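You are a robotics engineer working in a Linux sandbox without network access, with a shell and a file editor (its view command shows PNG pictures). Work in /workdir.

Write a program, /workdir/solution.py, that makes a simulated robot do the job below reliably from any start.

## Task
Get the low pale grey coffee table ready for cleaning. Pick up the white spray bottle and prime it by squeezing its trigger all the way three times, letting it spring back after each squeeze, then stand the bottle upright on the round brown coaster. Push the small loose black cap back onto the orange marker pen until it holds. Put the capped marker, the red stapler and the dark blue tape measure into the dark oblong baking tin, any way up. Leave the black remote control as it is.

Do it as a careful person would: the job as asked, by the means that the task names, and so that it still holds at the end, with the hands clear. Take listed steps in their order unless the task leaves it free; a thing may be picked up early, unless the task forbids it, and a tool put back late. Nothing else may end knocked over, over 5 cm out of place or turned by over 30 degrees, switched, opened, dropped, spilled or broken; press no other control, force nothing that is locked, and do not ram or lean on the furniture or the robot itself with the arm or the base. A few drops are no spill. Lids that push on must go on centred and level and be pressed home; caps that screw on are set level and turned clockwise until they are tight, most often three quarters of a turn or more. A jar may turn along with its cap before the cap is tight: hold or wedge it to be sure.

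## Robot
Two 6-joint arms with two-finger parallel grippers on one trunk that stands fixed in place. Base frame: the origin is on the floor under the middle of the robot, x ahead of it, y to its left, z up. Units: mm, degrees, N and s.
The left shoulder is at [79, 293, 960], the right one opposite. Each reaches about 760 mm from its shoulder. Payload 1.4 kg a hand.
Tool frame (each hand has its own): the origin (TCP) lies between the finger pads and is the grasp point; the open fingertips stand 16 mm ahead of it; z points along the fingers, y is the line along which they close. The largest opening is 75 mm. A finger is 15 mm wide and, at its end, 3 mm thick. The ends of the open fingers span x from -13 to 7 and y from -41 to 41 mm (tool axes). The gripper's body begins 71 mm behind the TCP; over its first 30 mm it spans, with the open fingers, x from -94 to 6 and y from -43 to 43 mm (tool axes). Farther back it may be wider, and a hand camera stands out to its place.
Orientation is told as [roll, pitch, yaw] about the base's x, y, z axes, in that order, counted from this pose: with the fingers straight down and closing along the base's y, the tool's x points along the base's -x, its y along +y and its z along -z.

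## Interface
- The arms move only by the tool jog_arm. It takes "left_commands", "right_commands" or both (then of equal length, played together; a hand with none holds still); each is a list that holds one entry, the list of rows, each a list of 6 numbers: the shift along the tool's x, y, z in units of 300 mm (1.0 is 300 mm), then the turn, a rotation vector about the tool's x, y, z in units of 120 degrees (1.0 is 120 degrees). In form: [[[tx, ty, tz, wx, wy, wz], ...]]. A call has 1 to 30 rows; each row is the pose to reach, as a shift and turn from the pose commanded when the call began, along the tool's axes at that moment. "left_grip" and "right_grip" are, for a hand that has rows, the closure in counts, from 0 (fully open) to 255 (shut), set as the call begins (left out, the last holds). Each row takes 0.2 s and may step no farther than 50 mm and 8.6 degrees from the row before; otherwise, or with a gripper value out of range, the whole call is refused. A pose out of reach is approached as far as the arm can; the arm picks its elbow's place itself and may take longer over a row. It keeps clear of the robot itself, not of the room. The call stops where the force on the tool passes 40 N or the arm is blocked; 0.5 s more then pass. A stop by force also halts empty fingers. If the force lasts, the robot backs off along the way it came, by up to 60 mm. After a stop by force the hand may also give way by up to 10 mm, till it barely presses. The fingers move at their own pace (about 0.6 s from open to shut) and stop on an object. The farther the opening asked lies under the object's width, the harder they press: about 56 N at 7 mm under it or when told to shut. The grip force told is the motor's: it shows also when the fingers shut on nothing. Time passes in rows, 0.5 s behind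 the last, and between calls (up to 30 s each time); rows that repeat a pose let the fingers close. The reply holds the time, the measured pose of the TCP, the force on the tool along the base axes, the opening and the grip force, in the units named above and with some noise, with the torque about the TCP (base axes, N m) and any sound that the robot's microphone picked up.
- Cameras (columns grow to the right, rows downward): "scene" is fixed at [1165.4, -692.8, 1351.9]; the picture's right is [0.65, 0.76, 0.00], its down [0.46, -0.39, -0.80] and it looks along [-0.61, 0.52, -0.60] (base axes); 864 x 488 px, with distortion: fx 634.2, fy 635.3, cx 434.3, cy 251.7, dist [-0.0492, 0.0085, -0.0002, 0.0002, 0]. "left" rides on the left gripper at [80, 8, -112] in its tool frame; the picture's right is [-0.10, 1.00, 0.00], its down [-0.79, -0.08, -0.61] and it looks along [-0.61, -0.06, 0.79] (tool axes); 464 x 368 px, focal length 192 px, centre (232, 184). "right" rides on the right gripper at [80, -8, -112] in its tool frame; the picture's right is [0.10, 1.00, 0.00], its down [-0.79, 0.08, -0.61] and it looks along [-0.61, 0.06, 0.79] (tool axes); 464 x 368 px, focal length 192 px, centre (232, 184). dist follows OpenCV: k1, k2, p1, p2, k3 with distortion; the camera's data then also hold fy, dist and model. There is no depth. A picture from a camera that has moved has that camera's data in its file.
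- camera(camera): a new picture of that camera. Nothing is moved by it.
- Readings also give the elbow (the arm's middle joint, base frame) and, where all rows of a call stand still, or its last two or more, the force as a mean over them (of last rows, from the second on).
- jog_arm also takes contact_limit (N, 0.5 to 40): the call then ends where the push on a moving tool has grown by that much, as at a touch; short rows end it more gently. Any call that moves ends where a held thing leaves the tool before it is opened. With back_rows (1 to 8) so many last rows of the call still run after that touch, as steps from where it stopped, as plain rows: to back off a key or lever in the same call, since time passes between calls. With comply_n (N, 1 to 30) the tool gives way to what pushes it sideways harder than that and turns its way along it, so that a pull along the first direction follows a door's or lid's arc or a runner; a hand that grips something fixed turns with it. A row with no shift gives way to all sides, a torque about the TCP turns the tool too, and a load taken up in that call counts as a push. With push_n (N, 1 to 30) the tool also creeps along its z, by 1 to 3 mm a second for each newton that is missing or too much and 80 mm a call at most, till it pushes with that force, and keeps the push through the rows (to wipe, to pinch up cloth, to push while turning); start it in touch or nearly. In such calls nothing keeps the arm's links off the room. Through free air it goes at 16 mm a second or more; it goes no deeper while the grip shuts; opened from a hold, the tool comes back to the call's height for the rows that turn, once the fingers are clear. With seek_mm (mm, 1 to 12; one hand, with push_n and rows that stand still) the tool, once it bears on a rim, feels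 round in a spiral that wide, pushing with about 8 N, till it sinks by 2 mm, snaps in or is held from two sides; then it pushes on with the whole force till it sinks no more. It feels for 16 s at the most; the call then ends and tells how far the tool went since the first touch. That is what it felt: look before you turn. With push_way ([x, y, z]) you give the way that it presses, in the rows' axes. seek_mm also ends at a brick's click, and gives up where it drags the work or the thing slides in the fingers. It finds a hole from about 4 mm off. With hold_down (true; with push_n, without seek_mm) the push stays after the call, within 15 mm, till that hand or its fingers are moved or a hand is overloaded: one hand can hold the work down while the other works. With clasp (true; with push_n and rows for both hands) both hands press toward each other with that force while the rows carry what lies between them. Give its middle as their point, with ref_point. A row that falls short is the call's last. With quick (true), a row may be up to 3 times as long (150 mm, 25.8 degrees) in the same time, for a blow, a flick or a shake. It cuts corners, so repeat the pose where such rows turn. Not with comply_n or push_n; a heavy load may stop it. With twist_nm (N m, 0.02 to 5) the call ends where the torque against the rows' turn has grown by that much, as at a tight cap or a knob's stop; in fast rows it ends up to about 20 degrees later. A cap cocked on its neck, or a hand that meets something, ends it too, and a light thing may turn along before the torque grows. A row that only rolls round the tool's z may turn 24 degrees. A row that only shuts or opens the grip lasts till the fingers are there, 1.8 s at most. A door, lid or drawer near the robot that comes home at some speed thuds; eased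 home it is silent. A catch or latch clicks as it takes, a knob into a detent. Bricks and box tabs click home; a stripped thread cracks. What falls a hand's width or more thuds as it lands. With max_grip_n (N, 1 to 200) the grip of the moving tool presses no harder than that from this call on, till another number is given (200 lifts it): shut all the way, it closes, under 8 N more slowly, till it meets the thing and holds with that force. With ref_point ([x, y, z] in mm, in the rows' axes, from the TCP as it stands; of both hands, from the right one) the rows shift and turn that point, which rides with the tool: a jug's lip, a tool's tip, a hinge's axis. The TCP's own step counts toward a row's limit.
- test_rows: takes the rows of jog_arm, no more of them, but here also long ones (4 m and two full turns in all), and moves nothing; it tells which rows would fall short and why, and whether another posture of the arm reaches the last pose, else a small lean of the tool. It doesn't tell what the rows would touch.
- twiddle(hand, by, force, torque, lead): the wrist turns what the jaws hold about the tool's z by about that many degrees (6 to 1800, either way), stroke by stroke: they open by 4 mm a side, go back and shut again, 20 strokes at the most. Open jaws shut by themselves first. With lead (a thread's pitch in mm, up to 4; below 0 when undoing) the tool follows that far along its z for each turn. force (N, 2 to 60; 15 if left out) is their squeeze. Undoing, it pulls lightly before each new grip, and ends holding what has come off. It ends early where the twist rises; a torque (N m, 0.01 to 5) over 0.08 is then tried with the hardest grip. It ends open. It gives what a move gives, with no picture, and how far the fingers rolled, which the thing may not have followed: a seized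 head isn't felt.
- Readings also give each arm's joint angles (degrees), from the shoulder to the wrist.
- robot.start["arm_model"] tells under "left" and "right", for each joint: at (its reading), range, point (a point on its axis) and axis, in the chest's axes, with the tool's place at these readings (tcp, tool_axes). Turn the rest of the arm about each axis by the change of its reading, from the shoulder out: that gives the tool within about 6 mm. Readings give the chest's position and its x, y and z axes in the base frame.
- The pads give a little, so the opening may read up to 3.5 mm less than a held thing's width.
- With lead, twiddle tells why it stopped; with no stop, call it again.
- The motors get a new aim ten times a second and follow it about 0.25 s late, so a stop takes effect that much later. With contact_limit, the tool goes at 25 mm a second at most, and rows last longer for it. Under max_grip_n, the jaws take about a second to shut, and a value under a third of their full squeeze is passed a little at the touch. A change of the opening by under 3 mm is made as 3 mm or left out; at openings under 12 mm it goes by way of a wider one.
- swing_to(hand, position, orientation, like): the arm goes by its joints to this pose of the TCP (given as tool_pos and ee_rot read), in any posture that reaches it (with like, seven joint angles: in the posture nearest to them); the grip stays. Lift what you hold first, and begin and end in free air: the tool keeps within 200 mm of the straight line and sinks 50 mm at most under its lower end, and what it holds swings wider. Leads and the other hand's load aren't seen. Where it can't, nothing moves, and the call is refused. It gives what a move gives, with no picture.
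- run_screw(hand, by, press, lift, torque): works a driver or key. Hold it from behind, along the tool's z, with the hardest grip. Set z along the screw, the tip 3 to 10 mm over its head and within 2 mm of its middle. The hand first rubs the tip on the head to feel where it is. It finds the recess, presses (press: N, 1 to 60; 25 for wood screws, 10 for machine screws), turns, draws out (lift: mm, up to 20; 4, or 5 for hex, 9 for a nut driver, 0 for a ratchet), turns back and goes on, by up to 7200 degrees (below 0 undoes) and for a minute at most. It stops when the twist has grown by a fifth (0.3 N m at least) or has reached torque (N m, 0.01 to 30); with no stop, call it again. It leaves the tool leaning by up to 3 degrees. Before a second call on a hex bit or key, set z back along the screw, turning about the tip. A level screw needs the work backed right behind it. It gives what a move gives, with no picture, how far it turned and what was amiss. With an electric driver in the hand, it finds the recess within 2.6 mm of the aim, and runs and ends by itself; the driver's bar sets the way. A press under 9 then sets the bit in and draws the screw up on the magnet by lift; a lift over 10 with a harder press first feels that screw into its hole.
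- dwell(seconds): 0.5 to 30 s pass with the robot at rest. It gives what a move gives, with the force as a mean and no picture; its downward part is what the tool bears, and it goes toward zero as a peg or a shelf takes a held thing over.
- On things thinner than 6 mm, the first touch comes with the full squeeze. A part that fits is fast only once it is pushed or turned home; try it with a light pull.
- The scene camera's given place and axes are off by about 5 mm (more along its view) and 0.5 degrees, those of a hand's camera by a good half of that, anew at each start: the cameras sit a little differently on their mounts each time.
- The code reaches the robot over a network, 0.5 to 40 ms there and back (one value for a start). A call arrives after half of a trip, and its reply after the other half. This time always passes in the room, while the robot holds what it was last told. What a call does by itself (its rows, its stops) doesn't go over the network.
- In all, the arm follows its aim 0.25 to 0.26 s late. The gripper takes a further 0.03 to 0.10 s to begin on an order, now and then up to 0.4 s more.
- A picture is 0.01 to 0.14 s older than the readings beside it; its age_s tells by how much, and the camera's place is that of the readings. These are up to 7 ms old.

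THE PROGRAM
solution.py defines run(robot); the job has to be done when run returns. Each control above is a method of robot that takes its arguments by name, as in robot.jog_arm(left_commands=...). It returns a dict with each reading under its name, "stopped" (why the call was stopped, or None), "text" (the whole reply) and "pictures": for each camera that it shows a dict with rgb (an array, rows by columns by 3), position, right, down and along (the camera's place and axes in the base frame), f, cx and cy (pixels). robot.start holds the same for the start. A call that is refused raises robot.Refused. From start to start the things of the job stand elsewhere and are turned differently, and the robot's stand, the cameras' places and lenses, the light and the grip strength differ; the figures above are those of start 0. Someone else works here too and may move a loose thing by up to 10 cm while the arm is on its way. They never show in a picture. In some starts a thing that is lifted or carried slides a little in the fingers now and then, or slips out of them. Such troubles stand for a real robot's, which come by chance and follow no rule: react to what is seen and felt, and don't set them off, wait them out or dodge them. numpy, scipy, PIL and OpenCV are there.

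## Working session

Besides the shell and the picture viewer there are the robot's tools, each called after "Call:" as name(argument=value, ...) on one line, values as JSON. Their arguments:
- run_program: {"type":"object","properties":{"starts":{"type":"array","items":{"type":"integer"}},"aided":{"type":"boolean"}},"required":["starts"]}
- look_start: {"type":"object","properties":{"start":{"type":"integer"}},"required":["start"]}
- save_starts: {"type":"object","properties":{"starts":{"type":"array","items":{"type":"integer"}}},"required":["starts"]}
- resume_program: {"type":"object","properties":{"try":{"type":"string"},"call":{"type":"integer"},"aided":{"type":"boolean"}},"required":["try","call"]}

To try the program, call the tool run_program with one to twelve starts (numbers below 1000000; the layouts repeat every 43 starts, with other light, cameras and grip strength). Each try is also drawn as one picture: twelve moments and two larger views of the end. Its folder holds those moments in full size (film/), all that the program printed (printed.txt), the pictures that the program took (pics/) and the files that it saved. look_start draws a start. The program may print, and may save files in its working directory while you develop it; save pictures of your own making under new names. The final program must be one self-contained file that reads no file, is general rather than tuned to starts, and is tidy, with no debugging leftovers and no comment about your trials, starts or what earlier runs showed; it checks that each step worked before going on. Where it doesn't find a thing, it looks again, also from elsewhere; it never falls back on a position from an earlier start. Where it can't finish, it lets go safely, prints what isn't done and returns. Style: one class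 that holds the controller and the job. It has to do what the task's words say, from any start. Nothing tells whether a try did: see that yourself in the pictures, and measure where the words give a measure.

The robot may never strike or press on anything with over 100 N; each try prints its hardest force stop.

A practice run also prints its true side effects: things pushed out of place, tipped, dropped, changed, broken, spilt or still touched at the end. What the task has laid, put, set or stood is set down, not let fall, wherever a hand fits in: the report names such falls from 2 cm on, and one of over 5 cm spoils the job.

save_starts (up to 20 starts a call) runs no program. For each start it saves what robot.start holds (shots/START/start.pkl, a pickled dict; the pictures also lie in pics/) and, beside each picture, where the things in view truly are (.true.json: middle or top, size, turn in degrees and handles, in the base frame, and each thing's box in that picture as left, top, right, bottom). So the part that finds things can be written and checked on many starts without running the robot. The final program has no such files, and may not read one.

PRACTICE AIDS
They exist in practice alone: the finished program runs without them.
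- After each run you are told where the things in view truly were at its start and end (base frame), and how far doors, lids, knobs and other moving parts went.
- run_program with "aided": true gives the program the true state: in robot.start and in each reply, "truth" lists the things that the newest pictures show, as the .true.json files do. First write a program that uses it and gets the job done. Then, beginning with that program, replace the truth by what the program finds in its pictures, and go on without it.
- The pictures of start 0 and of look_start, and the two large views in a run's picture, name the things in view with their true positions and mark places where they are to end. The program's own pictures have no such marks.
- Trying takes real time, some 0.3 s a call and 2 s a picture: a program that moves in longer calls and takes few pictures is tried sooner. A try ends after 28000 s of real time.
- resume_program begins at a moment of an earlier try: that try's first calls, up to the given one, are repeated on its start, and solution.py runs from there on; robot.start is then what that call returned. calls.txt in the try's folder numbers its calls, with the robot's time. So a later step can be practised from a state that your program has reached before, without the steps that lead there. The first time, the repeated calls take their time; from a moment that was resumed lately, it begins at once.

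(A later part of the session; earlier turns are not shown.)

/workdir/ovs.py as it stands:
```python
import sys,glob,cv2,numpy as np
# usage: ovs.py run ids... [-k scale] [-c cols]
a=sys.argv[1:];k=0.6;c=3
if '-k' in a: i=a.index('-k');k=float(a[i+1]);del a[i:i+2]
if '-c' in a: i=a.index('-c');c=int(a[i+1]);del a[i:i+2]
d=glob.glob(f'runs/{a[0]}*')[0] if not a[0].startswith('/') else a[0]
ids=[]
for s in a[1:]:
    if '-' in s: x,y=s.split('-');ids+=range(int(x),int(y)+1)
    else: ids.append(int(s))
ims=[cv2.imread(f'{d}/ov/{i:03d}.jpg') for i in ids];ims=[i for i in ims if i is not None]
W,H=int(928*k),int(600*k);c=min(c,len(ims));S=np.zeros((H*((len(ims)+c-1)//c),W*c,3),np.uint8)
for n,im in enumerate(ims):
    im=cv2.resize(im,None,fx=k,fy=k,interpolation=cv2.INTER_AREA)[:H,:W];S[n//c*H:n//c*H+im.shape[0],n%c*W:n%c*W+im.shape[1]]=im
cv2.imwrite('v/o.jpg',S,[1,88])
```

```bash
cd /workdir; cat src/g_handling* src/f_motion*
```

```text
    # Planning. A purpose is a function that tells what it costs to do a step with
    # a hand and a grip, after checking so many ways of doing it against the
    # obstacles (with 0, by reach alone). What can't be done costs infinitely much.

    def reach(self, hand, poses):
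        """What it costs an arm to work at each of some poses, and to draw back or rise from it."""
        poses = np.reshape(poses, (-1, 4, 4))
        postures = [self.readings_for(hand, near)
                    for near in (poses, poses @ shift(z=-STAND_OFF), shift(z=25) @ poses)]
        return 0.7 * sum(strain(hand, joints) for joints in postures) + self.distrust(hand, postures[0])

    def distrust(self, hand, postures):
        """A cost for postures near those in which an arm had a mishap."""
        return sum(2 * np.exp(-(np.nan_to_num(travel(postures, joints)) / 130) ** 2)
                   for joints in self.arms[hand].mishaps)

    def crowding(self, hand, pose, opening, obstacles, load=()):
        """What it costs to work at a pose as near to the obstacles as it is."""
        room = self.room(hand, self.readings_for(hand, pose), opening, obstacles, load, 16)
        if room > 0:
            back = self.readings_for(hand, pose @ shift(z=-STAND_OFF))
            room = min(room, self.room(hand, back, opening, obstacles, (), 16))
        return 4 * ramp(room, 16, 0) ** 2 if room > 0 else np.inf

    def taker(self, name, rest, purpose, *without):
        """A function that finds the best way (cost, hand, grip) to take a thing at a pose."""
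        obstacles, known = self.obstacles(name, *SIDE, *without), {}

        def serves(hand, grip, most):
            key = hand, grip.pose.tobytes(), most
            if key not in known:
                known[key] = purpose(hand, grip, most)
            return known[key]

        def best(pose, most=400):
            def judge(hand, grip):
                swept = [] if np.allclose(grip.pose, grip.entry) else self.solids(name, inverse(grip.pose))
                cost = self.crowding(hand, pose @ grip.entry, grip.opening, obstacles, swept)
                return cost + serves(hand, grip, 20) - serves(hand, grip, 0) if cost < np.inf else cost

            return cheapest([(cost + grip.cost + serves(hand, grip, 0), hand, grip)
                             for hand, arm in self.arms.items() if arm.held in (None, name)
                             for cost, grip in zip(self.reach(hand, pose @ entries), grips(name, rest))
                             if cost < np.inf and (grip.firm or purpose is any_grip)], judge, most)

        entries = np.reshape([grip.entry for grip in grips(name, rest)], (-1, 4, 4))
        return best

    def lays(self, hand, grip, name, costs, poses, most, *onto):
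        """The cheapest of some poses to lay a thing at: the cost and the pose."""
        costs = costs + self.reach(hand, poses @ grip.pose)
        obstacles = most and self.obstacles(name, *SIDE, *onto)
        load = most and self.solids(name, inverse(grip.pose))
        return cheapest(zip(costs, poses), lambda pose: self.crowding(
            hand, pose @ grip.pose, grip.width + RELEASE, obstacles, load), most, most // 5 + 1)[:2]

    def best_take(self, name, purpose, *without):
        """The best way (cost, hand, grip) to take a thing where it is, with some others gone."""
        pose = self.pose(name)
        return self.taker(name, way_of_resting(name, pose), purpose, *without)(pose)

    def spots(self, name, rest, kept_free=()):
        """Poses on the table where a thing has room."""
        others = self.obstacles(name, *SIDE) + list(kept_free)
        grid = box(np.arange(200, 720, 25), np.arange(-480, 481, 25), (0,))
        grid = grid[self.outlying(grid[:, :2]) < 10]
        poses = [shift(*place) @ turn(Z, yaw) @ RESTS[name][rest]
                 for place in grid for yaw in range(0, 1 if (name, rest) == ("cap", 0) else 360, 20)]
        poses = [poses[i] for i in self.random.permutation(len(poses))[:3000]]
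        free = [pose for pose in poses if gap(self.solids(name, pose), others, 25) >= 25]
        return np.reshape(free, (-1, 4, 4))

    def relayer(self, name, purpose):
        """A function that finds the cost and the pose of laying a thing on the
        table so that a hand can then take it for a purpose."""
        holder, here = self.things[name].holder, self.pose(name)
        rest = self.arms[holder].rest if holder else way_of_resting(name, here)
        taker, spots = self.taker(name, rest, purpose), self.spots(name, rest)
        costs = np.array([taker(pose, 0)[0] + apart(pose, here)[0] / 200 for pose in spots])
        costs, spots = costs[costs < np.inf], spots[costs < np.inf]
        retake = functools.cache(lambda i: taker(spots[i], 20)[0])

        def best(hand, grip, most):
            def judge(i, pose):
                return retake(i) + self.lays(hand, grip, name, 0, pose[None], 1)[0]

            options = zip(costs + self.reach(hand, spots @ grip.pose), itertools.count(), spots)
            cost, _, pose = cheapest(options, judge, 5 * most, most // 5 + 1)
            return cost, pose

        return best

    # Taking and laying down.

    def hold(self, hand):
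        """The grip that a hand has on its load."""
        arm = self.arms[hand]
        return Grip(inverse(self.things[arm.held].pose), None, arm.width, 0, 0, True)

    def confirm(self, camera, name):
        """Looks at a thing; raises unless it and its neighbours are about where they were."""
        before = {other: self.pose(other) for other, thing in self.things.items() if not thing.lost}
        if name not in self.look(camera) or any(self.things[other].lost for other in before):
            self.look("scene")
        if self.things[name].lost:
            raise RuntimeError(f"the {name} was not where it had been")
        for other, pose in before.items():
            distance, angle = apart(pose, self.pose(other))
            near = apart(self.pose(name), self.pose(other))[0] < 250
            if (distance > 25 and near) or (other == name and angle > 15):
                self.wait(2.5)
                self.look(camera)
                raise RuntimeError(f"the {other} has been moved")

    def check_way(self, hand, pose, opening, *without):
        """Raises if something has got in the way of a tool at a pose."""
        joints = self.solve(hand, pose, 3)
        if joints is None or self.room(hand, joints, opening, self.obstacles(hand, *without),
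                                       self.load(hand), 16) < -2.5:
            raise RuntimeError("the hand has no room")

    def check_load(self, hand):
        """Looks how a thing now sits in a hand; it may have pivoted a long way."""
        name = self.arms[hand].held
        self.loosen(name)
        views = [self.picture(camera) for camera in ("scene", hand)]
        if not any([name in self.study(view) for view in views]):
            sights = [self.sight(view, name) for view in views]
            vote, held = max(((support(name, self.tool(hand) @ held, in_hand(held), sights), held)
                              for held in turn(Y, range(-90, 91, 9)) @ self.things[name].pose),
                             key=lambda entry: entry[0])
            LOG('pivot', name, round(vote,2), apart(held, self.things[name].pose))  #DEV
            if vote > 0.2:
                self.register(name, held, in_hand(held), hand)
                for view in views:
                    self.study(view)
        for view in views: SHOW(self, view)  #DEV

    def grasp(self, name, hand, grip):
        """Closes a hand on a thing, after looking at it twice on the way in."""
        arm = self.arms[hand]
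        self.make_way(OTHER[hand], self.solve(hand, self.pose(name) @ grip.entry))
        self.set_grip(hand, grip.opening)
        self.move(hand, self.pose(name) @ grip.entry @ shift(z=-STAND_OFF))
        self.loosen(name)
        for back, pace, within in ((38, 12, 3), (18, 8, 1.8)):
            self.confirm(hand, name)
            self.check_way(hand, self.pose(name) @ grip.entry, grip.opening, name)
            self.glide(hand, self.pose(name) @ grip.entry @ shift(z=-back), pace, within)
        self.line(hand, self.pose(name) @ grip.entry, 5)
        held = inverse(self.tool(hand)) @ self.pose(name) @ grip.entry @ inverse(grip.pose)
        LOG('take', name, hand, 'off', to_twist(held @ grip.pose), 'grip', to_twist(grip.pose).round())  #DEV
        if apart(held, inverse(grip.pose))[0] > 7:
            raise self.mishap(hand, f"the fingers didn't get round the {name}")
        self.things[name].handled = True
        self.set_grip(hand, 0)
        LOG('width', self.opening(hand), grip.width, self.reply[hand+'_grip_force'])  #DEV
        if abs(self.opening(hand) + 1 - grip.width) > 5:
            self.set_grip(hand, grip.opening)
            raise self.mishap(hand, f"the fingers missed the {name}")
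        held = shift(y=-(held @ grip.pose)[1, 3]) @ held
        arm.held, arm.width, arm.rest = name, self.opening(hand), way_of_resting(name, self.pose(name))
        self.register(name, held, in_hand(held), hand)

    def take(self, name, hand, grip):
        self.grasp(name, hand, grip)
        self.glide(hand, shift(z=25) @ self.tool(hand), 8, 10)
        self.look(hand)

    def lay(self, hand, target, base=None):
        """Sets a held thing down at a pose, which is given in the axes of a base if there is one."""
        arm, name = self.arms[hand], self.arms[hand].held

        def above(height):
            frame = self.pose(base) if base else np.eye(4)
            return shift(z=height) @ frame @ target @ inverse(self.things[name].pose)

        self.make_way(OTHER[hand], self.solve(hand, above(0)))
        self.move(hand, above(85 if base == "tin" else 25))
        before = above(0)
        self.check_load(hand)
        if base and self.things[base].lost:
            self.look("scene")
        if (base and self.things[base].lost) or apart(before, above(0))[0] > 25:
            raise RuntimeError(f"the {base or name} has moved")
        self.check_way(hand, above(0), arm.width + RELEASE, "coaster" if base == "coaster" else name)
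        self.glide(hand, above(12), 10, 3)
        self.line(hand, above(-4), 4)
        LOG('lay', name, hand, 'off', to_twist(inverse(above(0)) @ self.tool(hand)))  #DEV
        if self.tool(hand)[2, 3] > above(18)[2, 3]:
            raise self.mishap(hand, f"the {name} met something on its way down")
        self.release(hand)

    def release(self, hand):
        self.relax(hand)
        self.let_go(hand, 6)
        self.set_grip(hand, self.arms[hand].width + RELEASE)
        self.glide(hand, self.tool(hand) @ shift(z=-STAND_OFF), 12)

    def put_aside(self, hand, kept_free=()):
        """Lays a held thing on a free place of the table, well within reach."""
        arm = self.arms[hand]
        spots = self.spots(arm.held, arm.rest, kept_free)
        costs = np.linalg.norm(spots[:, :2, 3] - MIDDLE, axis=1) / 80
        cost, pose = self.lays(hand, self.hold(hand), arm.held, costs, spots, 100)
        if cost == np.inf:
            raise RuntimeError(f"no free place for the {arm.held}")
        self.lay(hand, pose)

    def clear_beside(self, name):
        """Moves aside one of the job's loose things that keeps the hands from another."""
        for other in ("pen", "cap", "marker", "stapler", "tape"):
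            if other != name and other in self.things and not self.things[other].holder:
                cost, hand, grip = self.best_take(name, any_grip, other)
                cost, *choice = self.best_take(other, any_grip) if cost < np.inf else (cost,)
                if cost < np.inf:
                    joints = self.readings_for(hand, self.pose(name) @ grip.entry)
                    kept_free = arm_shape(self.links(hand, joints), 75)
                    self.take(other, *choice)
                    return self.put_aside(choice[0], kept_free)
        raise RuntimeError(f"no way to get hold of the {name}")

    def relay(self, name, purpose):
        """Shifts a thing on the table: to where a hand can take it for a purpose, or else nearer."""
        relayer, hand = self.relayer(name, purpose), self.things[name].holder
        if not hand:
            cost, hand, grip = self.best_take(name, lambda *way: relayer(*way)[0])
            if cost == np.inf:
                cost, hand, grip = self.best_take(name, any_grip)
            if cost == np.inf:
                return self.empty_hands() if any(arm.held for arm in self.arms.values()) else self.clear_beside(name)
            self.take(name, hand, grip)
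        cost, pose = relayer(hand, self.hold(hand), 60)
        LOG('relay', name, round(cost,2))  #DEV
        if cost < np.inf:
            self.lay(hand, pose)
        else:
            self.put_aside(hand)
        self.look(hand)

    def ready(self, name, purpose):
        """Sees to it that a hand can take a thing for a purpose; returns the hand and the grip."""
        for shifts_left in (3, 2, 1, 0):
            if not self.things[name].holder:
                cost, *choice = self.best_take(name, purpose)
                LOG('ready', name, round(cost,2))  #DEV
                if cost < np.inf:
                    return choice
            if shifts_left:
                self.relay(name, purpose)
        raise RuntimeError(f"no good way to hold the {name}")

    def empty_hands(self):
        """Lays whatever the hands hold on the table."""
        for hand, arm in self.arms.items():
            if arm.held:
                self.put_aside(hand)

    def sink_loads(self):
        """The last resort: lowers whatever the hands hold straight to the table, and lets go."""
        for hand, arm in self.arms.items():
            if arm.held:
                self.line(hand, shift(z=TABLE - 3 - lowest(self.solids(arm.held))) @ self.tool(hand), 5)
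                self.release(hand)

    def serves(self, name, purpose):
        """Whether a thing is held in a way that serves a purpose well enough."""
        holder = self.things[name].holder
        return holder and purpose(holder, self.hold(holder), 60) < 8

    def fetch(self, name, purpose):
        """Gets a thing into a hand in a way that serves a purpose; returns the hand."""
        if not self.serves(name, purpose):
            self.take(name, *self.ready(name, purpose))
        return self.things[name].holder
    # Moving the arms.

    def readings_for(self, hand, poses):
        """The joint readings at which a tool is truly at one or many poses."""
        return joints_for(hand, inverse(self.trunk()) @ poses) - self.bias(hand)

    def solve(self, hand, pose, excess=0):
        """The joint readings for a pose; None if it is out of reach."""
        joints = self.readings_for(hand, pose)
        return joints if np.all((LOWEST - excess <= joints) & (joints <= HIGHEST + excess)) else None

    def solids(self, name, pose=None):
        pose = self.pose(name) if pose is None else pose
< truncated lines 289-385 >
        return self.drive(hand, [self.joints(hand)] + path, pace, **options)

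    def glide(self, hand, goal, pace=20, within=np.inf):
        """Takes a tool straight through free air, and corrects it till it is near enough."""
        for _ in range(4):
            stopped = self.line(hand, goal, pace)
            distance, angle = apart(self.tool(hand), goal)
            LOG('glide', hand, round(distance,1), round(angle,1))  #DEV
            if stopped or (distance < within and angle < within / 2):
                break
        if stopped or distance > within + 6 + WEIGHTS.get(self.arms[hand].held, 0):
            raise self.mishap(hand, "the arm met something")

    def relax(self, hand):
        """Commands an arm to where it is, so that it neither bears nor presses."""
        arm = self.arms[hand]
        arm.sag = arm.way = np.zeros(6)
        self.send({hand: paced([arm.command, tool_at(hand, self.joints(hand))], 15)[-30:]})

    def route(self, hand, goal, margin):
        """A path of joint readings that keeps a margin from everything, or None.

        Near its ends the path may be as close to things as the ends are.
        """
        start, obstacles, load = self.joints(hand), self.obstacles(hand), self.load(hand)
        level = self.arms[hand].held == "bottle" and all(
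            (self.links(hand, joints)[6] @ self.things["bottle"].pose)[2, 2] > 0.95 for joints in (start, goal))

        def room(joints):
            if level and not self.stays_level(hand, joints):
                return -99
            return min(self.room(hand, joints, self.opening(hand), obstacles, load),
                       self.leeway({hand: joints}) + 15)

        ends = [(joints, room(joints)) for joints in (start, goal)]

        def spare(joints):
            return room(joints) - min(
                margin, *(free - 4 + margin / 160 * travel(end, joints) for end, free in ends))

        @functools.cache
        def is_free(i, j):
            a, b, along = stops[i], stops[j], 10
            while along < travel(a, b):
                free = spare(a + (b - a) * along / travel(a, b))
                if free < 0:
                    return False
                along += 8 + free
            return True

        stops = [self.solve(hand, pose) for end in (start, goal) for way in (40, 90, 160)
                 for tool in [self.links(hand, end)[6]]
                 for pose in (shift(z=way) @ tool, tool @ shift(z=-way))]
        for centre in [start, goal, (start + goal) / 2, parked(hand)] * 9:
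            stops.append(np.clip(centre + self.random.normal([0, -15, 5, 0, 0, 0], 18), LOWEST, HIGHEST))
        stops = [self.levelled(hand, stop) if level else stop for stop in stops if stop is not None]
        stops = [start, goal] + [stop for stop in stops if stop is not None and spare(stop) > 0]
        queue, reached = [(0, (0,))], set()
        while queue:
            cost, way = heapq.heappop(queue)
            if way[-1] in reached or (way[1:] and not is_free(*way[-2:])):
                continue
            if way[-1] == 1:
                return [start] + [joints for i, j in zip(way, way[1:]) for joints in np.linspace(
                    stops[i], stops[j], int(travel(stops[i], stops[j]) / 15) + 2)[1:]]
            reached.add(way[-1])
            here = stops[way[-1]]
            for i, stop in enumerate(stops):
                detour = travel(here, stop) + travel(stop, goal) - travel(here, goal)
                heapq.heappush(queue, (cost + detour + 25 * (i != 1), (*way, i)))
        return None

    def stays_level(self, hand, joints):
        """Whether a hand at these joint readings leans much as it does now."""
        return self.links(hand, joints)[6][2, :3] @ self.tool(hand)[2, :3] > np.cos(20 * RAD)

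    def levelled(self, hand, joints):
        """Joint readings near given ones at which the held thing is upright."""
        pose, grip = self.links(hand, joints)[6], self.hold(hand).pose
        thing = pose @ inverse(grip)
        upright = turn(Z, heading(thing[:2, 0])) @ grip
        return self.solve(hand, shift(*pose[:3, 3] - upright[:3, 3]) @ upright)

    def move(self, hand, goal):
        """Takes an arm through free air to a pose, or to given joint readings."""
        arm = self.arms[hand]
        goal = self.solve(hand, goal, 2) if goal.ndim == 2 else goal
        if goal is None:
            raise RuntimeError("a pose is out of reach")
        if arm.adrift and self.room(hand, self.joints(hand), self.opening(hand),
                                    self.obstacles(hand), self.load(hand)) > 20:
            self.anchor(hand)
        path = self.route(hand, goal, 28) or self.route(hand, goal, 20) or self.route(hand, goal, 10)
        if not path:
            raise self.mishap(hand, "no free path", goal)
        if self.drive(hand, path, 28 if arm.held else 42):
            raise RuntimeError("the arm met something")

    def anchor(self, hand):
        """Makes the robot's commanded pose, vague after a stop, the one on record."""
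        arm = self.arms[hand]
        angles = Rotation.from_matrix((arm.command @ FINGERS_DOWN)[:3, :3]).as_euler("xyz", degrees=True)
        try:
            self.note(self.robot.swing_to(
                hand=hand, position=arm.command[:3, 3].tolist(), orientation=angles.tolist(),
                like=list(self.reply[hand + "_joint angles"])))
            arm.adrift = False
        except self.robot.Refused as refusal:
            LOG('anchor refused', refusal)  #DEV
            arm.adrift = True

    def park(self, hand):
        if travel(self.joints(hand), parked(hand)) > 60:
            self.move(hand, parked(hand))

    def outlying(self, places):
        """How far places (x, y) are outside the field where things may be laid."""
        return np.maximum((places @ self.field[:, :2].T + self.field[:, 2]).max(axis=1), 0)

    def make_way(self, hand, goal, margin=60):
        """Takes an arm out of the other's way to given joint readings. A load stays over the table."""
        if not self.arms[hand].held or goal is None:
            return self.park(hand)
        other, tool, load = OTHER[hand], self.tool(hand), self.load(hand)
        obstacles = self.obstacles(hand)
        swept = [part for joints in np.linspace(self.joints(other), goal, 4)
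                 for part in arm_shape(self.links(other, joints), 75)]
        places = box(range(280, 560, 40), range(-480, 481, 40), (TABLE + 110, TABLE + 190, TABLE + 290))
        poses = np.array([shift(*place - tool[:3, 3]) @ spun(tool, spin)
                          for place in places for spin in (-60, -30, 0, 30, 60)])
        postures = self.readings_for(hand, poses)
        costs = strain(hand, postures) + self.outlying(poses[:, :2, 3]) / 30

        def judge(joints):
            parts = arm_shape(self.links(hand, joints), 14) + placed(self.links(hand, joints)[6], load)
            free = gap(parts, swept, margin) >= margin and self.room(hand, joints, 14, obstacles, load) > 35
            return 0 if free else np.inf

        cost, joints = cheapest([(cost + travel(self.joints(hand), joints) / 300, joints)
                                 for cost, joints in zip(costs, postures) if cost < np.inf], judge, 1000, 1)[:2]
        return self.move(hand, joints if cost < np.inf else parked(hand))

    def set_grip(self, hand, opening, force=200):
        counts = int(np.clip(round(255 * (1 - opening / 75)), 0, 255))
        self.send({hand: [self.arms[hand].command] * 2}, max_grip_n=force, **{hand + "_grip": counts})

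    def wait(self, seconds):
        self.note(self.robot.dwell(seconds=seconds))
        self.check_holds()

    def check_holds(self):
        """Raises if a thing has left the fingers; it is then sought under the hand."""
        for hand, arm in self.arms.items():
            if arm.held and self.opening(hand) < arm.width - 5:
                name = arm.held
                self.let_go(hand, 60)
                self.things[name].lost = True
                raise RuntimeError(f"the {name} slipped from the fingers")

    def let_go(self, hand, doubt):
        """Notes that what a hand held now rests on the table."""
        arm = self.arms[hand]
        pose = settled(arm.held, self.pose(arm.held))
        if arm.held == "bottle" and np.linalg.norm((pose - self.pose("coaster"))[:2, 3]) < 30:
            pose = shift(z=6) @ pose
        self.register(arm.held, pose, on_table(arm.held, pose, doubt, doubt))
        arm.held, arm.sag = None, np.zeros(6)

    # Looking.

    def picture(self, camera):
        return make_view(camera, self.robot.camera(camera=camera)["pictures"][camera])

    def look(self, camera):
        """Takes a picture and returns the names of the things seen in it."""
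        view = self.picture(camera)
        seen = self.study(view)
        SHOW(self, view)  #DEV
        return seen

    def survey(self):
        """Looks over the table with all cameras, to find the things and the robot's errors."""
        for hand in SIDE:
            self.anchor(hand)
            self.set_grip(hand, 75)
            self.glide(hand, shift(z=max(10, 830 - self.tool(hand)[2, 3])) @ self.tool(hand), 40)
            self.park(hand)
        shots = [(self.reply, self.picture("scene"))]
        for hand, side in SIDE.items():
            for x, y, yaw, tilt, roll in SURVEY:
                self.move(hand, aimed((x, y * side, 820), yaw * side, tilt, roll * side))
                shots.append((self.reply, self.picture(hand)))
            self.park(hand)
        SAVE('shots', shots)  #DEV
        self.digest(shots)
        if len(self.things) < 4:
            raise RuntimeError("too few things show on the table")
        self.chart_table(shots)

    def chart_table(self, shots):
        """Notes the field where things may be laid: among the things, and on bare
        table between the arms, well away from its edges."""
        now, votes = self.reply, 0
        grid = np.stack(np.meshgrid(np.arange(100, 700, 10), np.arange(-400, 400, 10),
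                                    [TABLE]), axis=-1)[:, :, 0]
        for self.reply, view in shots:
            seen = carry(inverse(self.eye(view.camera)), grid)
            pixels = np.clip(project(view, seen), -10, 2000)
            usable = look_up(view, self.clear_view(view, "tin")[None], 0, pixels) & (seen[..., 2] > 40)
            votes = votes + usable * (sample(view.pale, pixels) - 0.6)
        self.reply = now
        bare = grid[minimum_filter(votes, 17, mode="constant") > 0]
        SAVE('votes', votes)  #DEV
        self.field = ConvexHull([*bare[:, :2], *(self.pose(name)[:2, 3] for name in self.things)]).equations

    def digest(self, shots):
        """Goes over the survey's pictures three times, each time from better guesses."""
        now = self.reply
        for wanted in (PLAIN_THINGS, PLAIN_THINGS, ()):
            if not wanted:
                for name in PLAIN_THINGS + FAINT_THINGS:
                    self.elect(name, shots)
            self.spread += 0.1 * self.prior
            for name, thing in self.things.items():
                self.register(name, thing.pose, on_table(name, thing.pose, 6, 3))
            for reply, view in shots:
                self.note(reply)
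                if view.camera in SIDE:
                    self.match_fingers(view)
                self.study(view, 0)
                for name in wanted:
                    if name not in self.things:
                        self.seek(view, name, np.inf)
                if not wanted: SHOW(self, view)  #DEV
            LOG('sightings', {n: t.sightings for n, t in self.things.items()})  #DEV
            if wanted:
                self.things = {name: thing for name, thing in self.things.items() if thing.sightings > 1}
        self.note(now)

    def elect(self, name, shots):
        """Of the poses that single pictures suggest for a thing, takes the best supported."""
        poses, sights = [self.things.pop(name).pose] if name in self.things else [], []
        for self.reply, view in shots:
            sights.append(self.sight(view, name))
            score, pose = search(*sights[-1], name, RESTS[name][:1], 0, np.inf)
            if score > 0.62 and all(np.max(apart(pose, known)) > 8 for known in poses):
                poses.append(pose)
        slop = np.diag([0.5, 0.5, 0.5, 2, 2, 2])
        votes = [support(name, pose, on_table(name, pose, 3.5, 2) + slop, sights) for pose in poses]
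        LOG('elect', name, [(round(v,2), *p[:2,3].round(), round(heading(p[:2,0]+p[:2,2]))) for v,p in zip(votes,poses)])  #DEV
        if max(votes, default=0) > 0.2:
            pose = poses[np.argmax(votes)]
            self.register(name, pose, on_table(name, pose, 6, 3))

    def viewpoints(self, hand, name):
        """Tool poses to look for a thing from: first on its last place, then on all the table."""
        poses = [aimed((x, y * SIDE[hand], 820), yaw * SIDE[hand], tilt, roll * SIDE[hand])
                 for x, y, yaw, tilt, roll in SURVEY]
        if name in self.things:
            place = self.pose(name)[:3, 3]
            yaw = heading(place - arm_base(hand))
            near = [aimed(place, yaw + swing, tilt) @ shift(x=-50, z=-back)
                    for swing in (0, 35, -35) for back, tilt in ((170, 10), (200, 35), (330, 25))]
            near = [pose for pose in near if np.isfinite(self.reach(hand, pose)[0]) and self.room(
                hand, self.readings_for(hand, pose), 75, self.obstacles(hand)) > 45 and (
                name != "bottle" or pose[2, 3] > TABLE + 300)]
            poses = near[::2][:3] + poses
        return poses

    def find(self, name):
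        """Looks for a thing that isn't where it was, from more and more places."""
        def shows(camera):
            view = self.picture(camera)
            found = name in self.study(view) or self.seek(view, name, np.inf)
            SHOW(self, view, 'find ' + name)  #DEV
            return found

        if name in self.things:
            self.wait(1.5)
        self.withdraw()
        if shows("scene"):
            return
        place = self.pose(name)[:3, 3] if name in self.things else np.zeros(3)
        for hand in sorted(SIDE, key=lambda hand: np.linalg.norm(place - arm_base(hand))):
            if not self.arms[hand].held:
                self.set_grip(hand, 75)
                for pose in self.viewpoints(hand, name):
                    self.make_way(OTHER[hand], self.solve(hand, pose))
                    self.move(hand, pose)
                    if shows(hand):
                        return
                self.park(hand)
                if shows("scene"):
                    return
        raise RuntimeError(f"the {name} can't be found")

    def locate(self, *names):
        """Finds those of the named things whose place isn't known."""
        for name in names:
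            if name not in self.things or self.things[name].lost:
                self.find(name)
```

```bash
cd /workdir; sed -n '120,400p' runs/029_start17/log.txt | grep -vE "match " | cut -c1-260 | head -70; cat runs/029_start17/printed.txt | head; cat runs/029_start17/calls.txt | sed -n '20,80p' | cut -c1-200
```

```text
  31.2 sightings {'bottle': 2, 'stapler': 9, 'pen': 9, 'coaster': 7, 'tin': 9}
  31.2 elect bottle [(0.22, 661.0, 62.0, -175)]
  31.2 elect stapler [(2.16, 567.0, -290.0, -177)]
  31.2 elect pen [(3.29, 543.0, -153.0, 15), (2.8, 541.0, -154.0, -165), (3.06, 551.0, -150.0, 15)]
  31.2 elect coaster [(2.38, 735.0, -160.0, -3), (2.37, 745.0, -157.0, -1)]
  31.2 elect tin [(0.92, 436.0, 4.0, 1), (0.47, 424.0, 0.0, 1), (-0.49, 439.0, -13.0, 7)]
  31.2 elect tape [(-0.28, 378.0, 113.0, -37), (1.05, 385.0, 121.0, -17), (-0.75, 388.0, 126.0, -42), (1.07, 388.0, 129.0, 164)]
  31.2 elect remote [(1.16, 804.0, -303.0, 59), (0.85, 808.0, -317.0, 59)]
  31.2 elect cap [(1.5, 428.0, -102.0, 1)]
  11.3 PIC 1 scene
  13.4 PIC 2 left
  15.2 PIC 3 left
  17.0 PIC 4 left
  19.4 PIC 5 left
  25.1 PIC 6 right
  26.9 PIC 7 right
  28.8 PIC 8 right
  31.2 PIC 9 right
  31.2 sightings {'bottle': 1, 'stapler': 9, 'pen': 9, 'coaster': 7, 'tin': 9, 'tape': 7, 'remote': 4, 'cap': 3}
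  34.9 ready pen 1.96
  34.9 ready cap 8.14
  34.9 ready pen 1.96
  51.5 PIC 10 right
  53.3 glide right 3.1 0.7
  54.5 glide right 1.3 0.3
  54.5 PIC 11 right
  56.1 glide right 1.7 0.4
  57.9 take pen right off [-0.02  0.03 -0.02  1.42 -0.76  1.5 ] grip [  0.  70.   0. -12.   0. -35.]
  59.0 width 12.9 13.6 51.2
  60.9 glide right 2.1 0.4
  60.9 PIC 12 right
  60.9 truth {'marker pen': ([537.0, -150.0, 481.0], 107.0, 90)}
  60.9 ready cap 9.25
  68.6 PIC 13 left
  68.6 truth {'marker pen': ([548.0, -226.0, 548.0], 107.0, 90)}
  68.6 seek scene tin 0.66 (array([455., -25., 452.]), 0)
  68.6 PIC 14 scene
  68.6 truth {'marker pen': ([548.0, -226.0, 548.0], 107.0, 90)}
  70.5 glide left 19.6 1.3
  71.8 glide left 21.5 4.2
  73.4 glide left 52.3 6.8
  75.7 glide left 13.8 1.5
  75.7 TROUBLE the arm met something [('setup', 2334), ('fetch_pen_and_cap', 1893), ('fetch', 1723), ('take', 1615), ('grasp', 1598), ('glide', 1160)]
  77.9 seek scene tin 0.7 (array([461., -51., 452.]), 8)
  77.9 seek scene cap 0.34 (array([ 310., -182.,  468.]), 0)
  77.9 PIC 15 scene
  77.9 truth {'marker pen': ([548.0, -226.0, 548.0], 106.0, 90)}
  80.1 seek scene cap 0.42 (array([698.,  31., 468.]), -1)
  80.1 PIC 16 scene
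  80.1 truth {'marker pen': ([548.0, -226.0, 548.0], 106.0, 90)}
  85.1 seek left cap 0.41 (array([ 308., -156.,  468.]), 0)
  85.1 PIC 17 left
  85.1 truth {'marker pen': ([552.0, -227.0, 550.0], 106.0, 90)}
  88.5 seek left cap 0 None
  88.5 PIC 18 left
  88.5 truth {'marker pen': ([552.0, -229.0, 550.0], 106.0, 90)}
20 15.3 s test_rows
21 17.0 s jog_arm
22 17.0 s camera
23 17.1 s test_rows
24 19.4 s jog_arm
25 19.5 s camera
26 19.6 s test_rows
27 23.1 s jog_arm
28 23.2 s test_rows
29 25.1 s jog_arm
30 25.1 s camera
31 25.2 s test_rows
32 26.9 s jog_arm
33 27.0 s camera
34 27.0 s test_rows
35 28.8 s jog_arm
36 28.8 s camera
37 28.9 s test_rows
38 31.2 s jog_arm
39 31.2 s camera
40 31.3 s test_rows
41 34.9 s jog_arm
42 48.0 s jog_arm
43 48.1 s test_rows
44 51.5 s jog_arm
45 51.5 s camera
46 51.6 s test_rows
47 53.3 s jog_arm
48 54.5 s jog_arm
49 54.5 s camera
50 54.6 s test_rows
51 56.1 s jog_arm
52 56.1 s test_rows
53 57.9 s jog_arm
54 59.0 s jog_arm
55 59.0 s test_rows
56 60.9 s jog_arm
57 61.0 s camera
58 61.4 s test_rows
59 63.1 s jog_arm
60 64.2 s jog_arm
61 64.3 s test_rows
62 68.6 s jog_arm
63 68.7 s camera
64 68.8 s camera
65 69.0 s test_rows
66 70.5 s jog_arm
67 70.5 s test_rows
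68 71.8 s jog_arm
69 71.8 s test_rows
70 73.4 s jog_arm
71 73.4 s test_rows
72 75.7 s jog_arm
73 75.8 s test_rows
74 77.9 s jog_arm
75 77.9 s camera
76 80.1 s dwell
77 80.1 s camera
78 81.6 s jog_arm
79 82.9 s jog_arm
80 83.0 s test_rows
```

View /workdir/runs/029_start17/film.png

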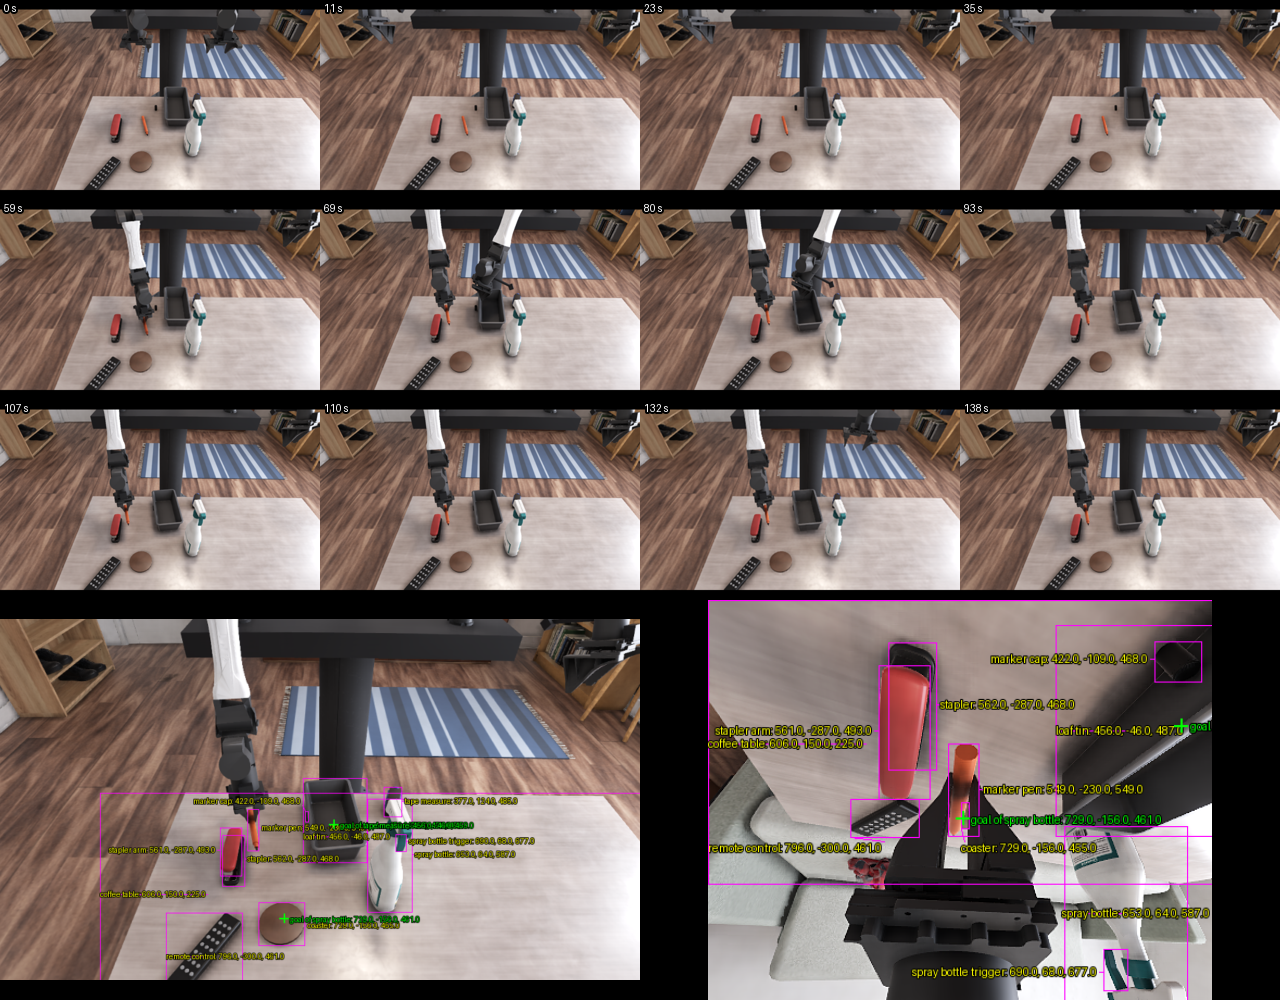

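```bash
cd /workdir; ls runs/029_start17/film runs/029_start17/ov | head -60; cat runs/029_start17/drive.txt | tail -40 | cut -c1-220 | head -30; sed -n '/def solids/,/def glide/p' src/f_motion*
```

```text
runs/029_start17/film:
00_0s.png
01_11s.png
02_23s.png
03_35s.png
04_59s.png
05_69s.png
06_80s.png
07_93s.png
08_107s.png
09_110s.png
10_132s.png
11_138s.png

runs/029_start17/ov:
001.jpg
001.pkl
002.jpg
002.pkl
003.jpg
003.pkl
004.jpg
004.pkl
005.jpg
005.pkl
006.jpg
006.pkl
007.jpg
007.pkl
008.jpg
008.pkl
009.jpg
009.pkl
010.jpg
010.pkl
011.jpg
011.pkl
012.jpg
012.pkl
013.jpg
013.pkl
014.jpg
014.pkl
015.jpg
015.pkl
016.jpg
016.pkl
017.jpg
017.pkl
018.jpg
018.pkl
019.jpg
019.pkl
020.jpg
020.pkl
021.jpg
021.pkl
022.jpg
022.pkl
023.jpg
["right", null, [37.0, 29.2, 106.2, 49.2, -0.5999999999999943, -22.9], [-30.0, 20.0, 115.0, 25.0, 0.0, 0.0], [-29.93175832730099, 19.31223118087706, 115.20588895651142, 25.12027314526795, 0.336022101122158, 0.26759028502
["right", null, [-29.8, 19.9, 115.1, 25.3, 0.5, -0.1], [19.40912138605887, 80.9492469928276, 86.12608667522204, -7.042725351382551, 3.6133750266396807, 2.0522829027304543], [19.557363058757883, 81.80736326678638, 85.8988
["right", null, [19.3, 81.1, 86.0, -6.7, 3.200000000000003, 2.5], [19.360772260409416, 89.64116934257035, 73.59730783690682, -3.8640436523447237, 3.345725367187838, 2.1778966504124186], [19.618135319167298, 90.3664367000
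["right", null, [19.4, 89.6, 73.7, -4.4, 3.200000000000003, 2.1], [19.358709467532435, 89.69697573718767, 73.65387708832557, -3.8309332976723915, 3.3813745012191143, 2.137886789209051], [19.576844786699734, 90.4634124372
["right", null, [19.4, 89.7, 73.5, -3.8, 3.4000000000000057, 1.9], [19.36684495500525, 94.77606004249046, 66.4163287664105, -1.8561737952178703, 3.3194754107950737, 2.1930271779065635], [19.543689741704984, 95.5479900977
["right", null, [19.4, 94.8, 66.6, -1.7, 3.700000000000003, 2.3], [19.306889848725017, 99.70132899906484, 59.290185195194354, 0.4514981113745885, 3.326573936956638, 2.1124116472956933], [19.450579590430003, 100.456514544
["right", "pen", [19.4, 99.4, 59.5, 0.5, 3.4000000000000057, 2.2], [19.39939678179398, 93.60416081215722, 65.9407753961125, -0.14494900797612648, 3.399809024078412, 2.199427667724213], [19.449976372223983, 93.06607793101
["right", "pen", [19.3, 94.1, 65.4, 0.1, 3.0, 2.0], [8.907223622822974, 79.28306906749089, 80.4027569764376, 0.042598957477182425, -0.20977706548481656, -7.886817395956525], [8.777199995046955, 78.25776266055622, 81.0170
["left", null, [29.9, 19.8, 115.1, 24.9, -0.4000000000000057, -0.3], [-42.3163882764336, 86.7643011789874, 65.74937735848445, 5.782033889324297, 22.657738398147753, 41.54502650843326], [-42.364629949132635, 87.6518030794
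["left", null, [-42.2, 86.8, 65.8, 5.5, 23.099999999999994, 41.4], [-43.93586175846719, 95.90217282018027, 52.48514175367202, 8.184987929302913, 21.72864811477654, 39.815354599514485], [-44.10049170759982, 96.76835226221
["left", null, [-43.7, 94.4, 52.0, 9.1, 21.900000000000006, 39.8], [-43.9652261205959, 95.95859999189042, 52.539285443115666, 8.259682140348342, 21.816356913679517, 39.79866252362365], [-44.36571782819572, 98.32695225410
["left", null, [-44.3, 95.6, 52.2, 4.8, 22.099999999999994, 39.7], [-43.97313200713689, 95.97379210862745, 52.553862768642915, 8.27979236631556, 21.83997111002171, 39.79416844820162], [-43.75884983533261, 98.700744362735
["left", null, [-43.9, 98.7, 53.9, 11.1, 21.400000000000006, 39.8], [-43.9823821369051, 95.9915673512322, 52.57091868667335, 8.303321947584022, 21.86760044411417, 39.788910242100826], [-43.841231972237715, 94.31299615681
["left", null, [-43.9, 95.3, 51.9, 8.3, 21.400000000000006, 39.7], [-41.67818963766207, 82.79663411720327, 69.27699788486088, 4.245556721466766, 22.261033654188775, 41.905932905801265], [-41.53818963766207, 81.9710725207
["right", "pen", [8.9, 79.1, 81.4, -0.9, -0.20000000000000284, -7.6], [8.594586790948505, 79.18237797935527, 80.47969557616483, -0.04969306124063631, -0.29454126558076776, -7.890675889629216], [8.37178678599546, 79.81748
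["left", null, [-41.7, 83.0, 69.2, 4.3, 22.299999999999997, 42.1], [-48.51618962406091, 37.177358109432554, 101.72524033639567, 15.41748377059364, 1.2561875505405302, -1.0467393199834651], [-48.53437926172298, 36.1219432
["right", "pen", [8.8, 79.1, 80.4, 0.0, -0.09999999999999432, -7.9], [8.67966875625619, 79.09659982137319, 80.75222431614884, -0.3443153135913731, -0.13759086363744766, -8.014397837161049], [8.251455542251648, 79.8132949
["left", null, [-48.3, 36.9, 101.8, 15.0, 1.5999999999999943, -0.7], [-38.90907470172187, 43.323699584011806, 89.82576452061866, 27.81613333811985, 18.182736539398856, 40.883660528990674], [-38.863453963444854, 44.083585
["right", "pen", [8.6, 79.2, 80.5, -0.2, -0.09999999999999432, -8.0], [8.698943642715953, 79.08459657102543, 80.77703184881683, -0.36527558343877564, -0.06913112990691372, -7.905924183202313], [8.630399184967603, 78.1231
["left", null, [-39.2, 43.5, 89.8, 28.4, 17.900000000000006, 40.6], [9.736285165731449, 21.361678474131047, 118.18144321333503, 40.683863172169424, 0.2049190767357366, 10.130195895556774], [10.072831202286597, 20.5217991
["right", "pen", [8.6, 79.1, 80.6, -0.1, -0.5, -8.0], [8.499941159924147, 79.11111600879497, 81.07349937369533, -0.5803084210664632, -0.5314393792111352, -8.095088837678297], [8.250340344891749, 78.13474866735771, 81.197
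["left", null, [9.9, 20.9, 118.3, 40.6, 0.5, 10.3], [-2.9614318877080503, 30.962099052735624, 102.83486098423984, 34.84433419492472, 2.3383718757892282, 7.142913680082325], [-3.0686006854214543, 31.84089730824843, 102.53
["right", "pen", [8.5, 79.0, 80.9, -0.4, -0.4000000000000057, -8.0], [8.54895662879041, 79.06552753363253, 81.24768408780707, -0.8152402899813104, -0.3845394496578405, -7.953504426075619], [8.299296973682159, 78.20086433
["left", null, [-2.8, 31.2, 103.0, 34.9, 2.299999999999997, 7.1], [-20.94470885143352, 32.47561954791213, 99.9386595472357, 40.61217968713287, 5.104042393208675, -10.551956818025944], [-21.213309536854975, 33.12055502509
["right", "pen", [8.5, 79.0, 81.5, -0.9, -0.4000000000000057, -8.0], [8.559169971491253, 79.09635520113137, 81.13829033126027, -0.637096308014532, -0.3813925973936718, -7.943778505685803], [8.358466945173411, 79.86994391
["left", null, [-21.2, 32.7, 100.0, 40.2, 5.0, -10.7], [-37.6979383757696, 28.87819493208051, 107.16555802438039, 48.682721244807915, 1.9739203665724765, 23.096343585988247], [-37.71124791262458, 27.896330003254455, 107.
["left", null, [-37.5, 28.8, 106.6, 49.1, 2.0999999999999943, 23.4], [30.0, 20.0, 115.0, 25.0, 0.0, 0.0], [30.068752087375422, 19.100220882180157, 115.42740384313196, 24.792011157475514, -0.34878854356571143, -0.33964954
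["right", "pen", [8.5, 79.2, 81.1, -0.6, -0.4000000000000057, -8.0], [8.56068534835863, 79.11668030624622, 81.02168928986742, -0.4409358205606177, -0.3810187080578449, -7.942302447197841], [8.419152293532042, 78.31431087
["left", null, [29.9, 19.9, 115.1, 25.2, -0.20000000000000284, -0.1], [-48.824117816857054, 58.02053569514004, 106.4270227146395, -19.943950448701536, 0.8339777194301505, -1.4448151142526793], [-48.93536572948163, 58.638
["right", "pen", [8.5, 79.1, 80.9, -0.3, -0.4000000000000057, -8.0], [8.538766441092438, 79.02681248429731, 81.01457141561454, -0.34304361323594, -0.3878695033685049, -7.963142942877483], [8.45791873462448, 78.2408244754
    def solids(self, name, pose=None):
        pose = self.pose(name) if pose is None else pose
        return placed(pose, TIN_WALLS if name == "tin" else SHAPES[name])

    def obstacles(self, *without):
        """The trunk, and the arms and things but for those named and what they hold."""
        parts = list(TRUNK)
        for hand in SIDE.keys() - without:
            parts += arm_shape(self.links(hand), self.opening(hand))
        for name, thing in self.things.items():
            if name not in without and thing.holder not in without:
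                parts += self.solids(name)
        for name, pose in self.packed.items():
            parts += self.solids(name, self.pose("tin") @ pose)
        return parts

    def load(self, hand):
        """The parts that a hand carries, in its own axes."""
        return [part for name, thing in self.things.items() if thing.holder == hand
                for part in self.solids(name, thing.pose)]

    def room(self, hand, joints, opening, obstacles, load=(), credit=8):
        """How far an arm and its load stay from the obstacles and the table.

        Fingers and load may go down to the table; they count as higher by a credit.
        """
        links = self.links(hand, joints)
        arm, load = arm_shape(links, opening)[1:], placed(links[6], load)
        heights = np.array([part.points[:, 2].min() - TABLE for part in arm + load])
        heights[len(arm) - 6:] += credit
        return min(gap(arm + load, obstacles), heights.min())

    def leeway(self, aims):
        """How far apart the robot's controller takes the arms to be at commanded joints."""
        shapes = {hand: arm_shape(link_poses(hand, aims[hand] if hand in aims else self.aim(hand)),
                                  self.opening(hand)) for hand in SIDE}
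        return min(gap(*shapes.values()), *(gap(shapes[hand][1:], TRUNK) for hand in aims))

    def mishap(self, hand, what, joints=None):
        """Returns the error for a mishap, and has later plans avoid the arm's posture."""
        self.arms[hand].mishaps.append(self.joints(hand) if joints is None else joints)
        return RuntimeError(what)

    def aim(self, hand):
        return joints_for(hand, self.arms[hand].command)

    def send(self, commands, **options):
        """Plays lists of commanded poses, one for each moving hand; returns any stop."""
        rows = {}
        for hand, poses in commands.items():
            back = inverse(self.arms[hand].command)
            twists = np.array([to_twist(back @ pose) for pose in poses])
            rows[hand + "_commands"] = [np.c_[twists[:, 3:] / 300, twists[:, :3] / 120].tolist()]
        if max(np.abs(row).max() for row in rows.values()) > 0.03:
            verdict = self.robot.test_rows(**rows)["text"]
            if "would fall short" in verdict:
                LOG(verdict[:600])  #DEV
                raise self.mishap(hand, "the arm can't follow its path", joints_for(hand, poses[-1]))
        self.note(self.robot.jog_arm(**rows, **options))
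        stopped = self.reply["stopped"] or ("out of reach" in self.reply["text"] and "out of reach")
        for hand, poses in commands.items():
            arm = self.arms[hand]
            arm.command = tool_reading(self.reply, hand) if stopped else poses[-1]
            arm.adrift = arm.adrift or bool(stopped)
        if stopped: LOG('STOP', stopped, [l for l in self.reply['text'].split('\n') if 'reach' in l])  #DEV
        self.check_holds()
        return stopped

    def drive(self, hand, path, pace, **options):
        """Takes an arm along a path of joint readings, pace mm a row; returns any stop.

        The command leads the path by the joints' friction, by the load and by
        the sag that was left after the last move.
        """
        arm, aims = self.arms[hand], []
        middle = carry(self.things[arm.held].pose, 80 * Z * (arm.held == "bottle")) if arm.held else 0 * Z
        for before, joints in zip(path, path[1:]):
            arm.way = np.where(abs(joints - before) > 0.08, np.sign(joints - before), arm.way)
            links = self.links(hand, joints)
            weight = WEIGHTS.get(arm.held, 0) * Z
            bearing = yielding(links, carry(links[6], middle), weight)
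            aims.append(joints + arm.sag + bearing + friction(links) * arm.way)
        poses = paced([arm.command] + [tool_at(hand, aim) for aim in aims], pace)
        poses.append(poses[-1])
        turned = sum(angle for _, angle in map(apart, poses, poses[1:]))
        for chunk in np.array_split(poses, int(max(len(poses) / 30.5, turned / 130)) + 1):
            stopped = self.send({hand: chunk}, **options)
            if stopped:
                arm.way = np.zeros(6)
                return stopped
        print(json.dumps([hand,arm.held,*[x.tolist() for x in (path[0],path[-1],aims[-1],self.joints(hand),arm.way,yielding(links, carry(links[6], middle), Z))],self.reply['t']]),file=open('drive.txt','a'))  #DEV
        arm.sag = np.clip(arm.sag + path[-1] - self.joints(hand), -MOST_SAG, MOST_SAG)
        return None

    def line(self, hand, goal, pace=20, **options):
        """Takes a tool straight to a pose; returns any stop."""
        path = [self.solve(hand, pose, 3) for pose in between(self.tool(hand), goal, 10)]
        if any(joints is None for joints in path):
            raise self.mishap(hand, "a pose is out of reach")
        return self.drive(hand, [self.joints(hand)] + path, pace, **options)

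    def glide(self, hand, goal, pace=20, within=np.inf):
```

```bash
cd /workdir; python ovs.py 029_start17 10 13 14 15 -k 1.0 -c 2
```

```text
(no output)
```

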